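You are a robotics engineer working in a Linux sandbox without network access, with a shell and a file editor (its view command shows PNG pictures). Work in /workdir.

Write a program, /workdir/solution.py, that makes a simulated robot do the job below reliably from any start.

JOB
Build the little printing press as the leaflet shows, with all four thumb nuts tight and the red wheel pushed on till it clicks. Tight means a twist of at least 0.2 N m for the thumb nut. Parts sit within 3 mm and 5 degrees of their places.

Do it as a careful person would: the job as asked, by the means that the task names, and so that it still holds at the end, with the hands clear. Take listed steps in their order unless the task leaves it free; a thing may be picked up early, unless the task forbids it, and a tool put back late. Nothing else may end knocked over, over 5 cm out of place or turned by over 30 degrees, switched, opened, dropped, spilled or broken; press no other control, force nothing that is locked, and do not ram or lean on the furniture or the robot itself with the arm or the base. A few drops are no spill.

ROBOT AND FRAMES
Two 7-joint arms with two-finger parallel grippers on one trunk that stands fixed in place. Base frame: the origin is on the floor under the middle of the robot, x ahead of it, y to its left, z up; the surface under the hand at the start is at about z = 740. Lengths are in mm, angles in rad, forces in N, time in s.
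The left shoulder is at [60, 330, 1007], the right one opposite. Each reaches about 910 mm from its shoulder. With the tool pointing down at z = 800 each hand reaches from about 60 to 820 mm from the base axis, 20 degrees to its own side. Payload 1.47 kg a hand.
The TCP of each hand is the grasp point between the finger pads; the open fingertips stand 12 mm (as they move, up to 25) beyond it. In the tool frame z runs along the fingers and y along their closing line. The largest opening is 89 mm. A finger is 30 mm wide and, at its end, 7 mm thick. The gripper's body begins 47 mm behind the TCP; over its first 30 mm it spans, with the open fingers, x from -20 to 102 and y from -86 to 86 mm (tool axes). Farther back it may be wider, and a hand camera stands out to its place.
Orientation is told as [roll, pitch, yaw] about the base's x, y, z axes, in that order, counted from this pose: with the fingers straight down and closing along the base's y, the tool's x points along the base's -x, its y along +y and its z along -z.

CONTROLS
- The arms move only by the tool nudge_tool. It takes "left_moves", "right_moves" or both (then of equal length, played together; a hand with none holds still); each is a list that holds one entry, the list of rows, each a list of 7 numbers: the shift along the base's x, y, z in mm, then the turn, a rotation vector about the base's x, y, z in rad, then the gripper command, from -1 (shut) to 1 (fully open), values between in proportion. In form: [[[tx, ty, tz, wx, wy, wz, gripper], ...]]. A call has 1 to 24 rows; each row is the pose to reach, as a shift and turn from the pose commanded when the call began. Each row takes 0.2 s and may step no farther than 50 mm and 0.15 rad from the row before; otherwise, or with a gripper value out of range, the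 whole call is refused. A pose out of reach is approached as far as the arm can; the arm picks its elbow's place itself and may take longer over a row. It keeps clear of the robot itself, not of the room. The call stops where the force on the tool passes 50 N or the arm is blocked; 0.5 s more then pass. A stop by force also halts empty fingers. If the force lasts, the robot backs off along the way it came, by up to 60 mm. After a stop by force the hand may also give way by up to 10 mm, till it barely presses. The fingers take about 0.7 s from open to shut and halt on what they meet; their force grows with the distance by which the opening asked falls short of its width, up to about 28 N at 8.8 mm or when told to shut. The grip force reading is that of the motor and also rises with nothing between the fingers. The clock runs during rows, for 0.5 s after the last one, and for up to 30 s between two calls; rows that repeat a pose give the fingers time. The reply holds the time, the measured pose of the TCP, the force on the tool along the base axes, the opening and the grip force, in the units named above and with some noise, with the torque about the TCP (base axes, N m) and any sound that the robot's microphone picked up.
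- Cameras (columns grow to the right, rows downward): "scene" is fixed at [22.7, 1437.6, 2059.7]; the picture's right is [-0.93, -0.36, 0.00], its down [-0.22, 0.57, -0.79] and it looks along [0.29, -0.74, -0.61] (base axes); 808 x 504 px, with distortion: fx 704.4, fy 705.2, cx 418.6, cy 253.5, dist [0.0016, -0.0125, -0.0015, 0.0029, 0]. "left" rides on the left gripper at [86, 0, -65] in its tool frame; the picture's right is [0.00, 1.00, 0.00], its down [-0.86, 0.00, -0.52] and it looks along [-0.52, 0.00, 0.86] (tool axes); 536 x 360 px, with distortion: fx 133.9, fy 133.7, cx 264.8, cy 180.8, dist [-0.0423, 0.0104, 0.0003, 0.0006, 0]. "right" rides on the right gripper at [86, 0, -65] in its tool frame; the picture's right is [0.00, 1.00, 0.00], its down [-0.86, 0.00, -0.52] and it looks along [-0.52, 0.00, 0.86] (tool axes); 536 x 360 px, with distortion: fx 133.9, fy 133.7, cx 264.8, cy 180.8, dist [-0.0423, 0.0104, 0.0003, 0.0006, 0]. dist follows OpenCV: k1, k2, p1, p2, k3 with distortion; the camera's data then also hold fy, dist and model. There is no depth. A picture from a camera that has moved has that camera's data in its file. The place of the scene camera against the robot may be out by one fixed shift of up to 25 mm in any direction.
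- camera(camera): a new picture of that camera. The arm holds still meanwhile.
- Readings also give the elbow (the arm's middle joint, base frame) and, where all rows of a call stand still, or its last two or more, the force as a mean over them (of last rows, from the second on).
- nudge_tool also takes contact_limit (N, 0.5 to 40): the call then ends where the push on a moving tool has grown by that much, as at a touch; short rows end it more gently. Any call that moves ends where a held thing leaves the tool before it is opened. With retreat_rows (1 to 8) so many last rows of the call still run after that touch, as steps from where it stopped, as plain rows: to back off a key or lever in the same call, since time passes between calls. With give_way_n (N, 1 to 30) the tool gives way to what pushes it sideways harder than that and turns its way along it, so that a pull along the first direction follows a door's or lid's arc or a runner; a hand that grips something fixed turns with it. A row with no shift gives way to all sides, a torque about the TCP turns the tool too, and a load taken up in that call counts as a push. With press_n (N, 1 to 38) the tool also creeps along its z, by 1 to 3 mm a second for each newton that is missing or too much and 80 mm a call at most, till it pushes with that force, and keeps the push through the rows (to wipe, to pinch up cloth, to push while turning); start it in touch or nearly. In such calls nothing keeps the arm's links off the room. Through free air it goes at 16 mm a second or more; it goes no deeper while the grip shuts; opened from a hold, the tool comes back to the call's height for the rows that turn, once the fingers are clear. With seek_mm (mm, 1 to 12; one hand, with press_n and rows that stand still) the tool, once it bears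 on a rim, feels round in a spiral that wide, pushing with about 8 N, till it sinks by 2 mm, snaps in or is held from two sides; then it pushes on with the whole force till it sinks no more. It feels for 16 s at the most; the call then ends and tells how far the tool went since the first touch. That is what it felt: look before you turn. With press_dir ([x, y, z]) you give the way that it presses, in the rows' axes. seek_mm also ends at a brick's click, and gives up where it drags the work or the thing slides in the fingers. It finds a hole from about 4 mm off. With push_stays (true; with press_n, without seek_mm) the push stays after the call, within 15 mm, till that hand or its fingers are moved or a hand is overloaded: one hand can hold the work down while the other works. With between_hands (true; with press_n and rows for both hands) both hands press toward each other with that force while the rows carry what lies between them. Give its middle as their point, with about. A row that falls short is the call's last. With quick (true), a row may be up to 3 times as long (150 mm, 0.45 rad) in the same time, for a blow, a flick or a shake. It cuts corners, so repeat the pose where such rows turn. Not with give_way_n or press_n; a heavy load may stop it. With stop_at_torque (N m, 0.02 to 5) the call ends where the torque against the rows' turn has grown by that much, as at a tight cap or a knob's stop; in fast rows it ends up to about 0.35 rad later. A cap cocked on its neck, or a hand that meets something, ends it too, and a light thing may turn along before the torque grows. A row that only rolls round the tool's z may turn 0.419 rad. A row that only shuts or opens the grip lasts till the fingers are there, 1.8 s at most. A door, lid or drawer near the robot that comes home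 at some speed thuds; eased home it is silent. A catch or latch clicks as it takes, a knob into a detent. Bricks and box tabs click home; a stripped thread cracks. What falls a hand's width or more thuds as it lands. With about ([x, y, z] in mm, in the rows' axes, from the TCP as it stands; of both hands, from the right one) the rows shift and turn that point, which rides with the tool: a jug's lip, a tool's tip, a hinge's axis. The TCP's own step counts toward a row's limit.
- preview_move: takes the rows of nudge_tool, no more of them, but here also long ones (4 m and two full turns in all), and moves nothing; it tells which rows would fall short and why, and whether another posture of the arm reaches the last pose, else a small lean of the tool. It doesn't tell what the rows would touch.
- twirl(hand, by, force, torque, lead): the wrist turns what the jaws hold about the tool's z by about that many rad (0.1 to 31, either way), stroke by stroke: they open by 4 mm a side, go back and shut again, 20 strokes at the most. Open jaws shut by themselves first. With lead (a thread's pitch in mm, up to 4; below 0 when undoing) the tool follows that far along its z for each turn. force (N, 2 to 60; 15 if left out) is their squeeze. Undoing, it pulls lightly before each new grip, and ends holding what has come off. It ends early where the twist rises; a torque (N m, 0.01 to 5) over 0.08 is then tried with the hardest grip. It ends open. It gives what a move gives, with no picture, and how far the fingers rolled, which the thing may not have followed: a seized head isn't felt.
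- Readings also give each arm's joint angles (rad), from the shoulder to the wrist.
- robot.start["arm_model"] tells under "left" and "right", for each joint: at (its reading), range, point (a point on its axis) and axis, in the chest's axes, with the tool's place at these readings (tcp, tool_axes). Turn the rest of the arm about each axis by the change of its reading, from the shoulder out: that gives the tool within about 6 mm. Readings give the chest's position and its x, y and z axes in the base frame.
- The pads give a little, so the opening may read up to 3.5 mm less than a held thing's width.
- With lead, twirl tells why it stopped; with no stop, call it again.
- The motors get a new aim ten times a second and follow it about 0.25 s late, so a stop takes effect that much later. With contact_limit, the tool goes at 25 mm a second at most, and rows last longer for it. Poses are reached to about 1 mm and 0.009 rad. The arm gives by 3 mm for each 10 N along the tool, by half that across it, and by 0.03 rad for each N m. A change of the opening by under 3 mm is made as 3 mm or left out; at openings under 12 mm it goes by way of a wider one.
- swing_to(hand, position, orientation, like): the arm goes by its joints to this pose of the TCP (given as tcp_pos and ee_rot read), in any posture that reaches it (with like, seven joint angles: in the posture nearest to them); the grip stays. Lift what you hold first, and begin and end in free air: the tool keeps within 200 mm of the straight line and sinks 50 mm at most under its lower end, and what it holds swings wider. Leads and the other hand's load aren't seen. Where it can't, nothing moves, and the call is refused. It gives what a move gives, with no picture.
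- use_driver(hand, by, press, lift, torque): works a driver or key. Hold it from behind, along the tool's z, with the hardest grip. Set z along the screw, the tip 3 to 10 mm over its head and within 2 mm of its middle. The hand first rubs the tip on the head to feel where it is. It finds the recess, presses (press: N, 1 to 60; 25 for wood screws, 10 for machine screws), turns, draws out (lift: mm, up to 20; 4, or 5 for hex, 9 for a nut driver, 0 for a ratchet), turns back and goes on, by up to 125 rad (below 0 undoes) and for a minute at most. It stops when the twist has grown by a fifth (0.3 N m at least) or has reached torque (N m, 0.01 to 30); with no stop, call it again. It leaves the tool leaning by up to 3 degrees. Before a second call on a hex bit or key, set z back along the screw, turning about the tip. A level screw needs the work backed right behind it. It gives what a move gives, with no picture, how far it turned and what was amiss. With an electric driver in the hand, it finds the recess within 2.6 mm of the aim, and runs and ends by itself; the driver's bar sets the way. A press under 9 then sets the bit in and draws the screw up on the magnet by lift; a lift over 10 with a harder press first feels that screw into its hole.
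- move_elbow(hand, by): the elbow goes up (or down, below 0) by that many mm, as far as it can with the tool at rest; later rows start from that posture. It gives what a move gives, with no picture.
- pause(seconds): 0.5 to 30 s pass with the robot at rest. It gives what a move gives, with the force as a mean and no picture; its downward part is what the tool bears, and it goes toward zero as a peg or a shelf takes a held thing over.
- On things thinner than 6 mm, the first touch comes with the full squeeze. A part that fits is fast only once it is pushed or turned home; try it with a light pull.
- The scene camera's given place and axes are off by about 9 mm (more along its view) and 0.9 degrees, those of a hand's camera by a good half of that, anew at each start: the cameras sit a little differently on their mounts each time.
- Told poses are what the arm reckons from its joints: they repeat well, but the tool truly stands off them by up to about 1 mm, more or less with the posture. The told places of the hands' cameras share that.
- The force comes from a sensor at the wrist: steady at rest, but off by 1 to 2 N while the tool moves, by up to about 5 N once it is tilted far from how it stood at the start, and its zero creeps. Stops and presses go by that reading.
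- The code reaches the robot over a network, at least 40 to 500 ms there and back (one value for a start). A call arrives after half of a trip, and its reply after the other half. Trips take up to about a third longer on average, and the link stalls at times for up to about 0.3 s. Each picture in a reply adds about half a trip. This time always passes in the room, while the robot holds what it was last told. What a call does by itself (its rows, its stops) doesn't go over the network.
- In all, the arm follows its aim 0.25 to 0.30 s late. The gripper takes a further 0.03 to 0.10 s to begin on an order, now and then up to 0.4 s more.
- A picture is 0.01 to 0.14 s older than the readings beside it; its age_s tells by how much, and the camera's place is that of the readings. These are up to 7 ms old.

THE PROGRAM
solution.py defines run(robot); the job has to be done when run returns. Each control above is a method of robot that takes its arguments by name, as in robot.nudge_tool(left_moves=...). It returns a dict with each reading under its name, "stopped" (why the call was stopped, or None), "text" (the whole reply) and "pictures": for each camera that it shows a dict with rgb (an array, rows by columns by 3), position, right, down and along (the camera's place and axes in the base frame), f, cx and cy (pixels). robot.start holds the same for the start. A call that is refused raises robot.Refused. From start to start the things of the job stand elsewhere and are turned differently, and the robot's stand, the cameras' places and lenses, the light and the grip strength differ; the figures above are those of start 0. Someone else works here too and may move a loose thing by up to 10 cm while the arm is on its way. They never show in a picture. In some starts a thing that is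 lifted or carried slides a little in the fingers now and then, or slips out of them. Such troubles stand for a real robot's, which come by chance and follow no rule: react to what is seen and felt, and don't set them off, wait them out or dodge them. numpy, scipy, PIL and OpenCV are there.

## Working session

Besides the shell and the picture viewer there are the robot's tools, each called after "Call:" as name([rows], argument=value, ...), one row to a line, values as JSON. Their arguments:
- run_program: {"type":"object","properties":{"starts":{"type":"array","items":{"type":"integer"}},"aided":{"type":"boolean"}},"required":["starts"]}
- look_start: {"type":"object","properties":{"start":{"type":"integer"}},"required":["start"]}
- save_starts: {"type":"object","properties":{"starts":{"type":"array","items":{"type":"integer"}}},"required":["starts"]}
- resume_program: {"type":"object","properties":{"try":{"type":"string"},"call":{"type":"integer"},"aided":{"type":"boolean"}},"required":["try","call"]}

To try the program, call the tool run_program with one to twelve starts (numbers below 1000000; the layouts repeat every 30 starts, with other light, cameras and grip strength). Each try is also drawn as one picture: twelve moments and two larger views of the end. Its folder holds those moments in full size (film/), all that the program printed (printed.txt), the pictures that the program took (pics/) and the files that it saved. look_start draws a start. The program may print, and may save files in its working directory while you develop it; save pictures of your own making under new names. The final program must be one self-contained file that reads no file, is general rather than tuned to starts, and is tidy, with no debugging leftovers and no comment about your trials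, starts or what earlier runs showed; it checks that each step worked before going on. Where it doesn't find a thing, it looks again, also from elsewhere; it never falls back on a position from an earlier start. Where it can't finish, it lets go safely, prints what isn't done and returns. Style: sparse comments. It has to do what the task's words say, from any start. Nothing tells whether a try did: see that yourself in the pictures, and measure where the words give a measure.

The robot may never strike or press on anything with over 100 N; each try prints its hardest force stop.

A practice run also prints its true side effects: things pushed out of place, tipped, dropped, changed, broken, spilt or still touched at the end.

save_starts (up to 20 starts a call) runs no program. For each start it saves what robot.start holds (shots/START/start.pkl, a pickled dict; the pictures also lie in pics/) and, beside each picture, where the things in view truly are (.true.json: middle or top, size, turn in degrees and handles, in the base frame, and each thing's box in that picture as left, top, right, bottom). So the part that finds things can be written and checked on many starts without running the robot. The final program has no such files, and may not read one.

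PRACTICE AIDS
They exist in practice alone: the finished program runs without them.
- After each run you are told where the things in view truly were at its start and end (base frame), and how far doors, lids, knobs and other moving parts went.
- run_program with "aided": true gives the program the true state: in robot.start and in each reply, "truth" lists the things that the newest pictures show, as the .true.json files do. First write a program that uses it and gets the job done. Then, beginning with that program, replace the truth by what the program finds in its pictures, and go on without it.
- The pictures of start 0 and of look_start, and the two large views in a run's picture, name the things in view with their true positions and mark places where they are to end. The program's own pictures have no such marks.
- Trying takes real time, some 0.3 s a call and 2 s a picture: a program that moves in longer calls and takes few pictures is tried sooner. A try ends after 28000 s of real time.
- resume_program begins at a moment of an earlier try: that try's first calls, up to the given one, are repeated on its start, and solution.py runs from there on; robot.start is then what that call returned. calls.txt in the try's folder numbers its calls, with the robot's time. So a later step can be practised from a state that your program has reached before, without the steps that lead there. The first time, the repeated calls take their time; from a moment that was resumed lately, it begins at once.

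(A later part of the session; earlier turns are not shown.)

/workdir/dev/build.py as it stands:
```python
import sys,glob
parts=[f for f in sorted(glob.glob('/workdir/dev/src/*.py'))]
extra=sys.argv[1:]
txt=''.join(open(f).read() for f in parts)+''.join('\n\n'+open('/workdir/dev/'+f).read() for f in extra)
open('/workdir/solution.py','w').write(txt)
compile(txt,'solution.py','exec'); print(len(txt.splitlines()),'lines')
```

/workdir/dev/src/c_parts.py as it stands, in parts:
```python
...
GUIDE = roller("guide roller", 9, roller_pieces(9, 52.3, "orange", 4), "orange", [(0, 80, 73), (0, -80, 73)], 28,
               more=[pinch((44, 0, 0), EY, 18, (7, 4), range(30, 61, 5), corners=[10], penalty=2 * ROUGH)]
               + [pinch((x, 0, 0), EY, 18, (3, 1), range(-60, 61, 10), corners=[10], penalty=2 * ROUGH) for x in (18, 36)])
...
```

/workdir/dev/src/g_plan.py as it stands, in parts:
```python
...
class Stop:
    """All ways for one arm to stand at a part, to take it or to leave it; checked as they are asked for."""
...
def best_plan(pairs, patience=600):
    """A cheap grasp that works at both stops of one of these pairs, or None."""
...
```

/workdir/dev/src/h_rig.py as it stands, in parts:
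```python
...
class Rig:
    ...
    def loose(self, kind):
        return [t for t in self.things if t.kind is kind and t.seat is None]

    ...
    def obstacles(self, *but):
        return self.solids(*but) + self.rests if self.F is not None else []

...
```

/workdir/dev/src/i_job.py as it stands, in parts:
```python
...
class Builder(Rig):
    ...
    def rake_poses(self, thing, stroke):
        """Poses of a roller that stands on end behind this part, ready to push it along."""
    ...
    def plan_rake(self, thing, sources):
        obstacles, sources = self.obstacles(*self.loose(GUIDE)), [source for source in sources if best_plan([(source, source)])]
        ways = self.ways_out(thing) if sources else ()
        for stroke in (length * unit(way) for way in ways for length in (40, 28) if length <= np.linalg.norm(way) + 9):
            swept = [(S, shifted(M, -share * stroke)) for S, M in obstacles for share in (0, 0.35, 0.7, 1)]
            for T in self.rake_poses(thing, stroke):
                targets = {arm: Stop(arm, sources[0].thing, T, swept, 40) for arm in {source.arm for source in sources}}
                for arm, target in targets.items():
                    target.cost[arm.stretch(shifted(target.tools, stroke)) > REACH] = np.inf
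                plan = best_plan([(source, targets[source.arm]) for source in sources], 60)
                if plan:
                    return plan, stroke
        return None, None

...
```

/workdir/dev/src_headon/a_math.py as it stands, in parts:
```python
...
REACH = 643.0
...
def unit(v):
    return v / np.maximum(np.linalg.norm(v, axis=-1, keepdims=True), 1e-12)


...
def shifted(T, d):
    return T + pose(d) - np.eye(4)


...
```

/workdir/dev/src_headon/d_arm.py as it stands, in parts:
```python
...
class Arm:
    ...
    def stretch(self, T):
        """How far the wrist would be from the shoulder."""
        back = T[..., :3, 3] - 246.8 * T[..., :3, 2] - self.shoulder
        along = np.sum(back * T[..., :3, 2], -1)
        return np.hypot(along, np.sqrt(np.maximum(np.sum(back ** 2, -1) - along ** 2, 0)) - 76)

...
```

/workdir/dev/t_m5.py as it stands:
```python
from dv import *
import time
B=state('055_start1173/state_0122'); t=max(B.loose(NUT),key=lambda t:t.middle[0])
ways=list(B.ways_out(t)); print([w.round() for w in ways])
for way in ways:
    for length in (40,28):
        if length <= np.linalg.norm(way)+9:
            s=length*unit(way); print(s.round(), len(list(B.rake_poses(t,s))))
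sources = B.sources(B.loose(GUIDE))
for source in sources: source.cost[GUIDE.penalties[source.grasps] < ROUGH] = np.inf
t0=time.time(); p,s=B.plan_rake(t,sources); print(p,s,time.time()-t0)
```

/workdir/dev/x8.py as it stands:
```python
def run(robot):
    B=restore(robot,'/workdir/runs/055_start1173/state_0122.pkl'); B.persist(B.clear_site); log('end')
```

```bash
cd /workdir/dev; export OMP_NUM_THREADS=1 OPENBLAS_NUM_THREADS=1; timeout 500 python t_m4.py; cat >> t_m5.py <<'E'
obs=B.obstacles(*B.loose(GUIDE))
stroke=40*unit(ways[1])
sources=[s for s in sources if best_plan([(s,s)])]
for T in B.rake_poses(t,stroke):
    print(T.round(2))
    swept = [(A, shifted(M, -share * stroke)) for A, M in obs for share in (0, 0.35, 0.7, 1)]
    targets = {arm: Stop(arm, sources[0].thing, T, swept, 40) for arm in {source.arm for source in sources}}
    for arm,tg in targets.items(): print(arm.hand,np.isfinite(tg.cost).sum(), (np.isfinite(tg.cost)&(arm.stretch(shifted(tg.tools, stroke)) <= REACH)).sum())
    for pat in (60,200):
        p=best_plan([(source, targets[source.arm]) for source in sources], pat); print(pat,p and p.arm.hand)
E
timeout 500 python t_m5.py | tail -12; cat src/g_plan.py
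```

```text
[array([-52., -30.,   0.]), array([-42., -42.,   0.]), array([-77., -21.,   0.]), array([-40., -69.,   0.]), array([-21., -77.,   0.])]
[('left', np.int64(140)), ('left', np.int64(150))]
[-28. -28.   0.] 10 0 0 1.4 3 None
[-28. -28.   0.] 10 -0.35 0.2 2.4 3 None
[-28. -28.   0.] 8 -0.15 0.2 1.7 3 left
[-28. -28.   0.] 8 -0.35 0 2.0 2.3 None
[-28. -28.   0.] 8 -0.35 0.2 3.4 3 left
[-20. -35.   0.] 12 -0.35 0.4 1.4 3 left
[-20. -35.   0.] 10 -0.35 0.4 1.3 3 left
[-20. -35.   0.] 0
[-14. -24.   0.] 0
[-10. -39.   0.] 0
[ -7. -27.   0.] 0
None None 7.300703525543213
[[ -0.05   0.24  -0.97 852.85]
 [ -0.24   0.94   0.24  51.97]
 [  0.97   0.24   0.01 814.36]
 [  0.     0.     0.     1.  ]]
left 1202 1202
60 left
200 left


# ---------------------------------------------------------------- choosing grasps

def over(kind, tool, height):
    """The tool on its way down to a part, which stays midway between the fingers; the wheel's rim needs a slanting way."""
    return shifted(tool, height * (-tool[:3, 2] if kind is WHEEL else unit(EZ - tool[2, 1] * tool[:3, 1])))


def opened(width, spare=9):
    """The opening of the fingers round a part; to push one, they stay shut."""
    return width and width + spare


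def blocked(tools, gap, obstacles):
    """Which of these tool poses put a corner of the hand into the table or an obstacle."""
    corners = gripper(round(gap))[0].corners
    corners = np.c_[corners, np.ones(len(corners))][corners[:, 2] > -115].T
    hit = (tools[:, 2] @ corners).min(1) < TABLE + 1.4
    for B, TB in obstacles:
        if not hit.all() and np.linalg.norm(tools[0, :3, 3] - apply(TB, B.middle)) < B.radius + 230:
            free = np.nonzero(~hit)[0]
            Q = ((inv(TB) @ tools[free])[:, :3] @ corners).transpose(0, 2, 1)
            near = np.all((Q > B.low) & (Q < B.high), -1)
            hit[free[np.nonzero(near)[0][B.distances(Q[near]) < 1.4]]] = True
    return hit


class Stop:
    """All ways for one arm to stand at a part, to take it or to leave it; checked as they are asked for."""

    def __init__(self, arm, thing, T, obstacles, rise=None, way=EZ, drop=0, rough=True, stroke=None):
        self.arm, self.thing, self.obstacles, self.rise, self.way, self.drop = arm, thing, obstacles, rise, way, drop
        self.track = [] if stroke is None else [-share * stroke for share in (0.2, 0.4, 0.6, 0.8)]
        self.kind = kind = thing.kind
        self.ways = kind.turns if rise else kind.slanted
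        self.parts = T @ self.ways
        lean = np.arccos(np.clip(-kind.holds[:, :3, 2] @ self.parts[:, 2, :3].T, -1, 1))
        g, v = np.nonzero((lean < 1.15) & ((kind.penalties[:, None] < ROUGH) | rough))
        tools, lean = self.parts[v] @ kind.holds[g], lean[g, v]
        stretch = np.maximum(arm.stretch(tools), arm.stretch(shifted(tools, way * (rise or HOVER))))
        inward = np.sum(tools[:, :2, 0] * unit(arm.shoulder[:2] - tools[:, :2, 3]), -1)
        cost = lean ** 2 + 0.3 * lean + 0.01 * np.maximum(stretch - REACH + 20, 0) + 2 * np.maximum(inward - 0.9, 0)
        cost += arm.aversion(tools) + v // len(kind.turns)
        good = (stretch <= REACH) & arm.spans(tools)
        for width in set(kind.widths):
            chosen = np.nonzero(good & (kind.widths[g] == width))[0]
            for i in np.array_split(chosen, len(chosen) // 300 + 1):
                good[i] = ~blocked(shifted(tools[i], way * drop), opened(width), obstacles)
        self.grasps, self.turns, self.tools, self.cost = g[good], v[good], tools[good], cost[good]
        self.checked, self.detail = np.zeros(len(self.cost), bool), np.zeros(len(self.cost))

    def least(self):
        """For each grasp, the cost of its cheapest way."""
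        least = np.full(len(self.kind.holds), np.inf)
        np.minimum.at(least, self.grasps, self.cost)
        return least

    def cheapest(self, grasp):
        return np.where(self.grasps == grasp, self.cost, np.inf).argmin()

    def check(self, i):
        """Checks one way; like ways that aren't checked yet then count as less hopeful."""
        grasp, tool = self.grasps[i], self.tools[i]
        if not self.kind.fits(grasp):
            self.cost[self.grasps == grasp] = np.inf
            return 0
        extra, detail = (self.leaving if self.rise else self.taking)(tool, self.kind.widths[grasp])
        same = ~self.checked & (np.abs(self.tools - tool).max((1, 2)) < 1e-3)
        self.cost[same] += extra
        self.checked[same], self.detail[same] = True, detail
        self.cost[~self.checked] += 0.002 + 0.3 * min(extra, 0.3) * alike(self.tools[~self.checked], tool, 0.2)
        return 1

    def room(self, gap, *tools):
        least = 5.0
        for T in tools:
            if least > 1.4:
                least = min(least, clearance([(gripper(round(gap))[0], T)], self.obstacles, 5))
        return least

    def taking(self, tool, width):
        room = self.room(width, tool, shifted(tool, 15 * EZ))
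        hover = over(self.kind, tool, HOVER)
        for spare in (24, 16, 10) if room > 1.4 and self.arm.stretch(hover) < REACH else ():
            wide = self.room(opened(width, spare), *(over(self.kind, tool, d) for d in (0, 20, 38, HOVER)))
            if wide > (3.5 if spare > 10 else 2):
                if self.arm.reaches([hover, tool], self.obstacles):
                    unseen = max(0.8 - showing(Thing(self.kind, self.parts[0]), hover, self.obstacles), 0)
                    return 0.01 * (24 - spare) + 0.04 * (10 - room - wide) + 0.6 * unseen, opened(width, spare)
                break
        return np.inf, 0

    def leaving(self, seated, width):
        drops = [d for d in (0, 2, 4, 6, 8, 10, 12, 14, 16, 19, 22, 28, 36, 46, 56, 66) if d <= self.drop]
        if self.room(opened(width), shifted(seated, self.way * self.drop)) > 1.4 \
                and self.room(width, *(shifted(seated, back) for back in self.track)) > 1.4:
            for drop in drops:
                tool = shifted(seated, self.way * drop)
                room = self.room(opened(width), tool, tool @ flat(0, 0, -18))
                if room > (2.4 if drop < self.drop else 1.4):
                    room = min(room, self.room(width, *(shifted(seated, self.way * h) for h in np.linspace(drop, self.rise, 3))))
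                    if room > 1.4 and self.arm.reaches([shifted(seated, self.way * self.rise), tool], self.obstacles):
                        return 0.02 * drop + 0.04 * (5 - room), drop
        return np.inf, 0


class Plan:
    def __init__(self, source, target, i, j):
        self.source, self.arm, self.thing, self.grasp = source, source.arm, source.thing, source.grasps[i]
        self.hold, self.width = source.kind.holds[self.grasp], source.kind.widths[self.grasp]
        self.turn, self.gap = source.ways[source.turns[i]], source.detail[i]
        self.goal, self.drop, self.rise, self.way = target.parts[target.turns[j]], target.detail[j], target.rise, target.way


def graspable(arms, thing, obstacles):
    stops = [Stop(arm, thing, thing.T, obstacles) for arm in arms]
    return best_plan([(stop, stop) for stop in stops]) is not None


def lump(thing, way):
    """A stand-in for a part that is to slide this way: the fingers close round it anyhow, or push it, shut."""
    kind, P = copy.copy(thing.kind), apply(thing.T, thing.solid.corners)
    centre, spots, grasps = np.r_[thing.middle[:2], thing.floor + 8], [], []
    for close in map(level, range(0, 180, 15)):
        span = (P - centre) @ close
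        if np.ptp(span) < 64:
            spots.append((centre + close * (span.max() + span.min()) / 2, close, np.ceil(np.ptp(span))))
    rear = centre - way * ((centre - P) @ way).max()
    spots += [(rear - 16 * way, way, 0), (rear - 30 * way, np.cross(EZ, way), 0)]
    for (spot, close, width), lean, aside in itertools.product(spots, np.radians(range(-60, 61, 10)), range(-16, 17, 4)):
        z = rot(close * lean) @ -EZ
        x = np.cross(close, z)
        tip = spot + aside * np.cross(close, EZ) + (15.3 * abs(x[2]) - 5) * EZ
        if abs((spot - tip) @ x) < 14 and (spot - tip) @ z < 1:
            penalty = (not width) + 0.04 * abs((spot - tip) @ x) + 0.05 * max((spot - tip) @ z + 4, 0)
            grasps += [(pose(tip - fingertip(width) * z, np.c_[s * x, s * close, z]), width, penalty) for s in (1, -1)]
    # Along a wall, only the narrow side of the fingers gets behind the part, with the hand leaning away.
    for lean, side, aside, sign in itertools.product(np.radians([35, 42, 46, 50]), (1, -1), (0, -3, 3), (0, np.pi)):
        R = rot(way * side * lean) @ rot(EZ * (np.arctan2(way[1], way[0]) + sign)) @ DOWN
        tip = rear - 24 * way + aside * np.cross(EZ, way) + (7 * abs(R[2, 1]) - 5) * EZ
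        grasps.append((pose(tip - fingertip(0) * R[:, 2], R), 0, 1.2 + 0.04 * abs(aside)))
    holds, kind.widths, kind.penalties = map(np.array, zip(*grasps))
    kind.holds = inv(thing.T) @ holds
    kind.turns = kind.slanted = np.eye(4)[None]
    return Thing(kind, thing.T)


def best_plan(pairs, patience=600):
    """A cheap grasp that works at both stops of one of these pairs, or None."""
    least = {stop: stop.least() for pair in pairs for stop in pair}
    while patience > 0 and pairs:
        totals = np.array([least[a] + least[b] + a.kind.penalties for a, b in pairs])
        if not np.isfinite(totals.min()):
            break
        k, grasp = np.unravel_index(totals.argmin(), totals.shape)
        a, b = pairs[k]
        i, j = a.cheapest(grasp), b.cheapest(grasp)
        if a.checked[i] and b.checked[j]:
            return Plan(a, b, i, j)
        stop, i = (b, j) if a.checked[i] else (a, i)
        patience -= stop.check(i)
        least[stop] = stop.least()
    return None
```

```bash
cd /workdir/dev; export OMP_NUM_THREADS=1 OPENBLAS_NUM_THREADS=1; sed -i 's/for source in sources\], 60)/for source in sources], 200)/' src/i_job.py; grep -n "sources\], 200" src/i_job.py; python build.py xlog.py xres.py x8.py; timeout 500 python t_m5.py | sed -n 12,13p
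```

```text
359:                plan = best_plan([(source, targets[source.arm]) for source in sources], 200)
2381 lines
<dv.Plan object at 0x7f1e2acd9de0> [-28.28 -28.28   0.  ] 3.6652677059173584
[[ -0.05   0.24  -0.97 852.85]
```

Call:
resume_program(try="055_start1173", call=122)

```text
start 1173: the program ran to its end; ended at 466 s after 55 calls; force stops 0; side effects: none; picture: runs/057_start1173/film.png
truly, at the start (base frame, mm): bronze bearing middle [542.0, -218.0, 750.0], turned -16.0 degrees; white bearing middle [533.0, -322.0, 753.0], turned 101.0 degrees; black bridge middle [459.0, -202.0, 753.0], turned 136.0 degrees; bronze bearing middle [400.0, -35.0, 750.0], turned 135.0 degrees; white bearing middle [345.0, -299.0, 753.0], turned 137.0 degrees; black bridge middle [537.0, -475.0, 753.0], turned -96.0 degrees; drive roller middle [653.0, 111.0, 766.0], turned -96.0 degrees; dark top roller middle [675.0, 185.0, 768.0], turned -96.0 degrees; orange guide roller middle [682.0, 251.0, 757.0], turned -96.0 degrees; orange guide roller middle [687.0, 301.0, 757.0], turned -96.0 degrees; brown press bed middle [692.0, -329.0, 765.0], turned -168.0 degrees; thumb nut middle [484.0, 28.0, 747.0], turned 85.0 degrees; thumb nut middle [449.0, -114.0, 747.0], turned 141.0 degrees; thumb nut middle [475.0, 109.0, 747.0], turned 60.0 degrees; red hand wheel middle [813.0, 112.0, 798.0], turned -72.0 degrees; roller rest middle [676.0, 199.0, 748.0], turned -96.0 degrees
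truly, at the end (base frame, mm): bronze bearing middle [542.0, -218.0, 750.0], turned -16.0 degrees; white bearing middle [533.0, -322.0, 753.0], turned 101.0 degrees; black bridge middle [459.0, -202.0, 753.0], turned 136.0 degrees; bronze bearing middle [400.0, -35.0, 750.0], turned 135.0 degrees; white bearing middle [345.0, -299.0, 753.0], turned 137.0 degrees; black bridge middle [537.0, -475.0, 753.0], turned -96.0 degrees; drive roller middle [653.0, 111.0, 766.0], turned -96.0 degrees; dark top roller middle [675.0, 185.0, 768.0], turned -96.0 degrees; orange guide roller middle [684.0, 252.0, 757.0], turned -96.0 degrees; orange guide roller middle [687.0, 301.0, 757.0], turned -96.0 degrees; brown press bed middle [692.0, -329.0, 765.0], turned -168.0 degrees; thumb nut middle [782.0, 38.0, 747.0], turned 33.0 degrees; thumb nut middle [484.0, 28.0, 747.0], turned 85.0 degrees; thumb nut middle [449.0, -114.0, 747.0], turned 141.0 degrees; thumb nut middle [475.0, 109.0, 747.0], turned 60.0 degrees; red hand wheel middle [812.0, 112.0, 798.0], turned -72.0 degrees
```

```bash
cd /workdir/dev; cat ../runs/057*/log.txt | cut -c1-200 | tail -40
```

```text
 122    314 shift
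 122    314 make_room thumb nut@[842.  55. 747.]
 122    314 drag thumb nut@[842.  55. 747.]
 122    314   drag plan None None
 122    314 rake thumb nut@[842.  55. 747.]
 122    314   take <left guide roller@[683. 252. 757.] w18 gap42 d0 [ -2. -20. 173.]->[-39. -49. -52.]>
 124    335     swing right
 128    341     examine 0.33 [0.3 0.2 0.1 0.  0.  0.1] 
 129    346     creep [-0.  -0.5  0.8] [-0.2 -0.1 -0.1] 
 131    350     held gap 17.9 
 134    356   swing left
 139    370   load 0.6 [-0.8  0.6 -0.2 -0.1 -0.   0.1] 
 141    375   creep [ 0.1 -0.2  0.4] [ 0.2  0.2 -0.1] 
 142    379   creep [-0.4 -0.4 -0.2] [-0.1  0.  -0.1] 
 145    382   examine 0.41 [ -8.3 -10.1   0.2  -0.    0.   -1. ] 
 150    403   load 0.58 [-0.1 -0.2  0.3 -0.   0.1  0. ] 
 152    408   creep [ 0.6  0.1 -0.3] [ 0.1 -0.1 -0.2] 
 153    411   creep [-0.2 -0.1  0.3] [0.4 0.1 0.4] 
 156    414   examine 0.4 [-1.3  0.8 -0.6  0.   0.   0.1] 
 159    421   swing left
 164    435   load 0.56 [-0.4 -0.1 -0.3 -0.   0.   0.1] 
 166    440   creep [-0.   0.8  0.3] [ 0.1 -0.2  0.1] 
 167    443   creep [-0.1 -0.1  0.4] [ 0.1  0.1 -0.1] 
 170    447   examine 0.41 [0.5 0.9 0.1 0.  0.  0. ] 
 170    447   put_back left
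 170    447     set_down left
 173    458       load 0.68 [ 1.1 -0.3  0.2  0.  -0.4 -0. ] 
 175    462       creep [1.2 0.6 4.2] [0.  0.3 1. ] STOP
 177    466 shift
 177    466 end
```

View /workdir/runs/057_start1173/film.png

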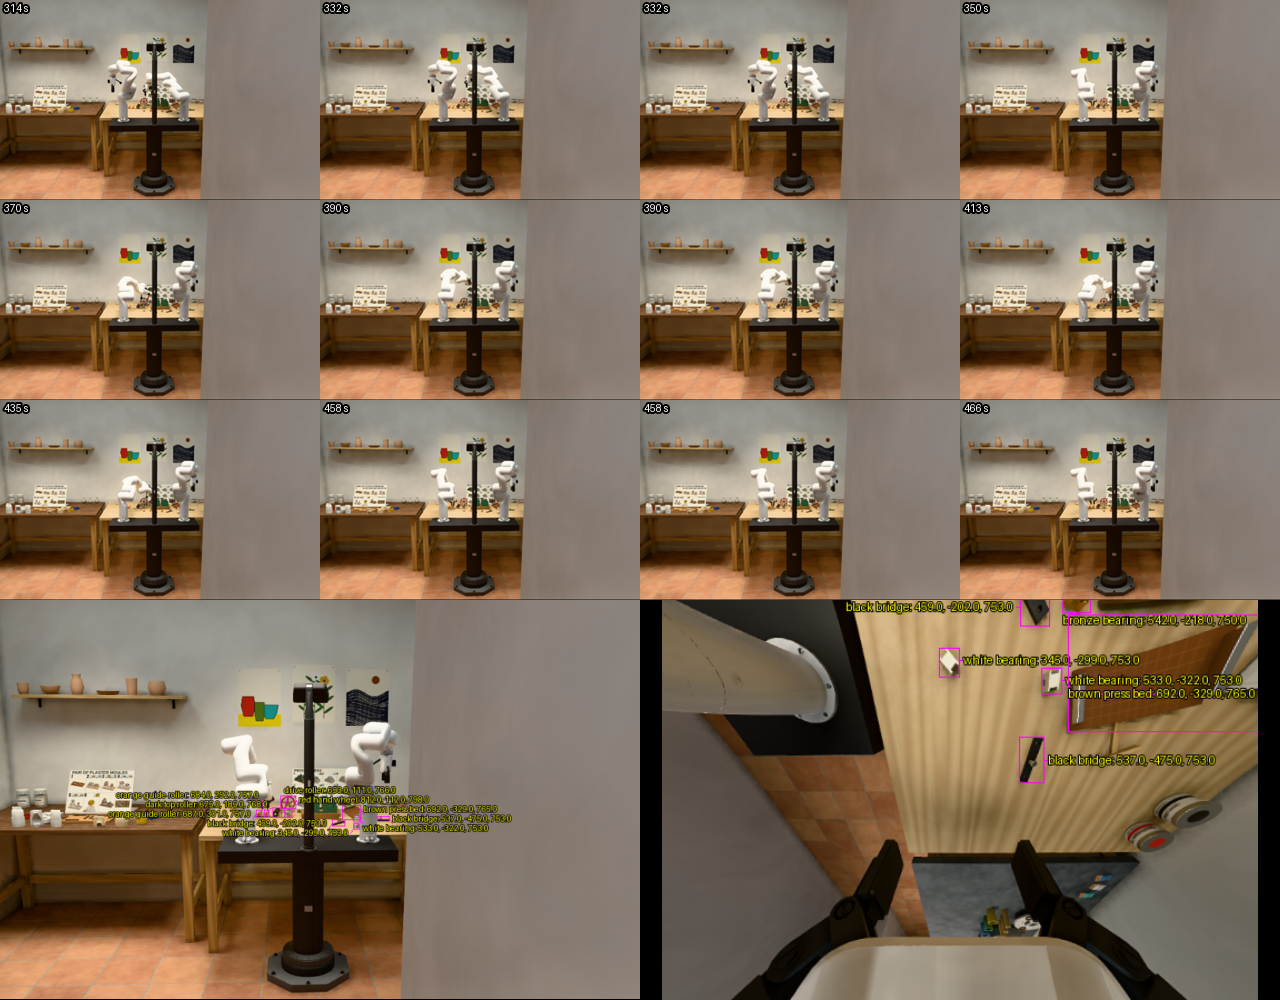

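```bash
cd /workdir/dev; cp -r src src_old12; python build.py; cd ..; python -c "import ast,sys; ast.parse(open('solution.py').read()); print('ok')"; python -m pyflakes solution.py 2>&1 | head; grep -n "open(\|pickle\|print(\|imwrite\|#" solution.py | cut -c1-170; awk 'length>130' solution.py | wc -l; cp solution.py dev/clean_058.py
```

```text
2255 lines
ok
python3.13: No module named pyflakes
84:# ---------------------------------------------------------------- shapes
170:# ---------------------------------------------------------------- the gripper and the kit
375:# ---------------------------------------------------------------- arms
613:# ---------------------------------------------------------------- colours
615:# A one-layer network: a pixel's colour against the table's (TONES), to the stuff that it shows (STUFFS).
641:# ---------------------------------------------------------------- seeing
869:# ---------------------------------------------------------------- finding things
1046:            # Metal that lies in the press mirrors it, so its outline has to do, or a nut's colour.
1132:# ---------------------------------------------------------------- choosing grasps
1267:    # Along a wall, only the narrow side of the fingers gets behind the part, with the hand leaning away.
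1296:# ---------------------------------------------------------------- moving and looking about the table
1443:            return []  # A bronze bearing in the frame would pass for a nut.
1529:# ---------------------------------------------------------------- handling parts
1733:                    # A slight wag lets the far end drop between the walls.
1822:                # It stands on the axle with its closed end.
2098:    # ------------------------------------------------------------ nuts and bed
2157:        # A nut that has not taken the thread comes off with a light pull.
2195:    # ------------------------------------------------------------ the whole job
2213:            # The top roller has to stand aside for the bearing to pass.
2249:        print(f"Not finished: {reason}.")
2250:        print("Not done:", ", ".join(f"{kind.name} {seat + 1}" for kind, seat in builder.open)
2255:        print("The hands could not be cleared away.")
0
```

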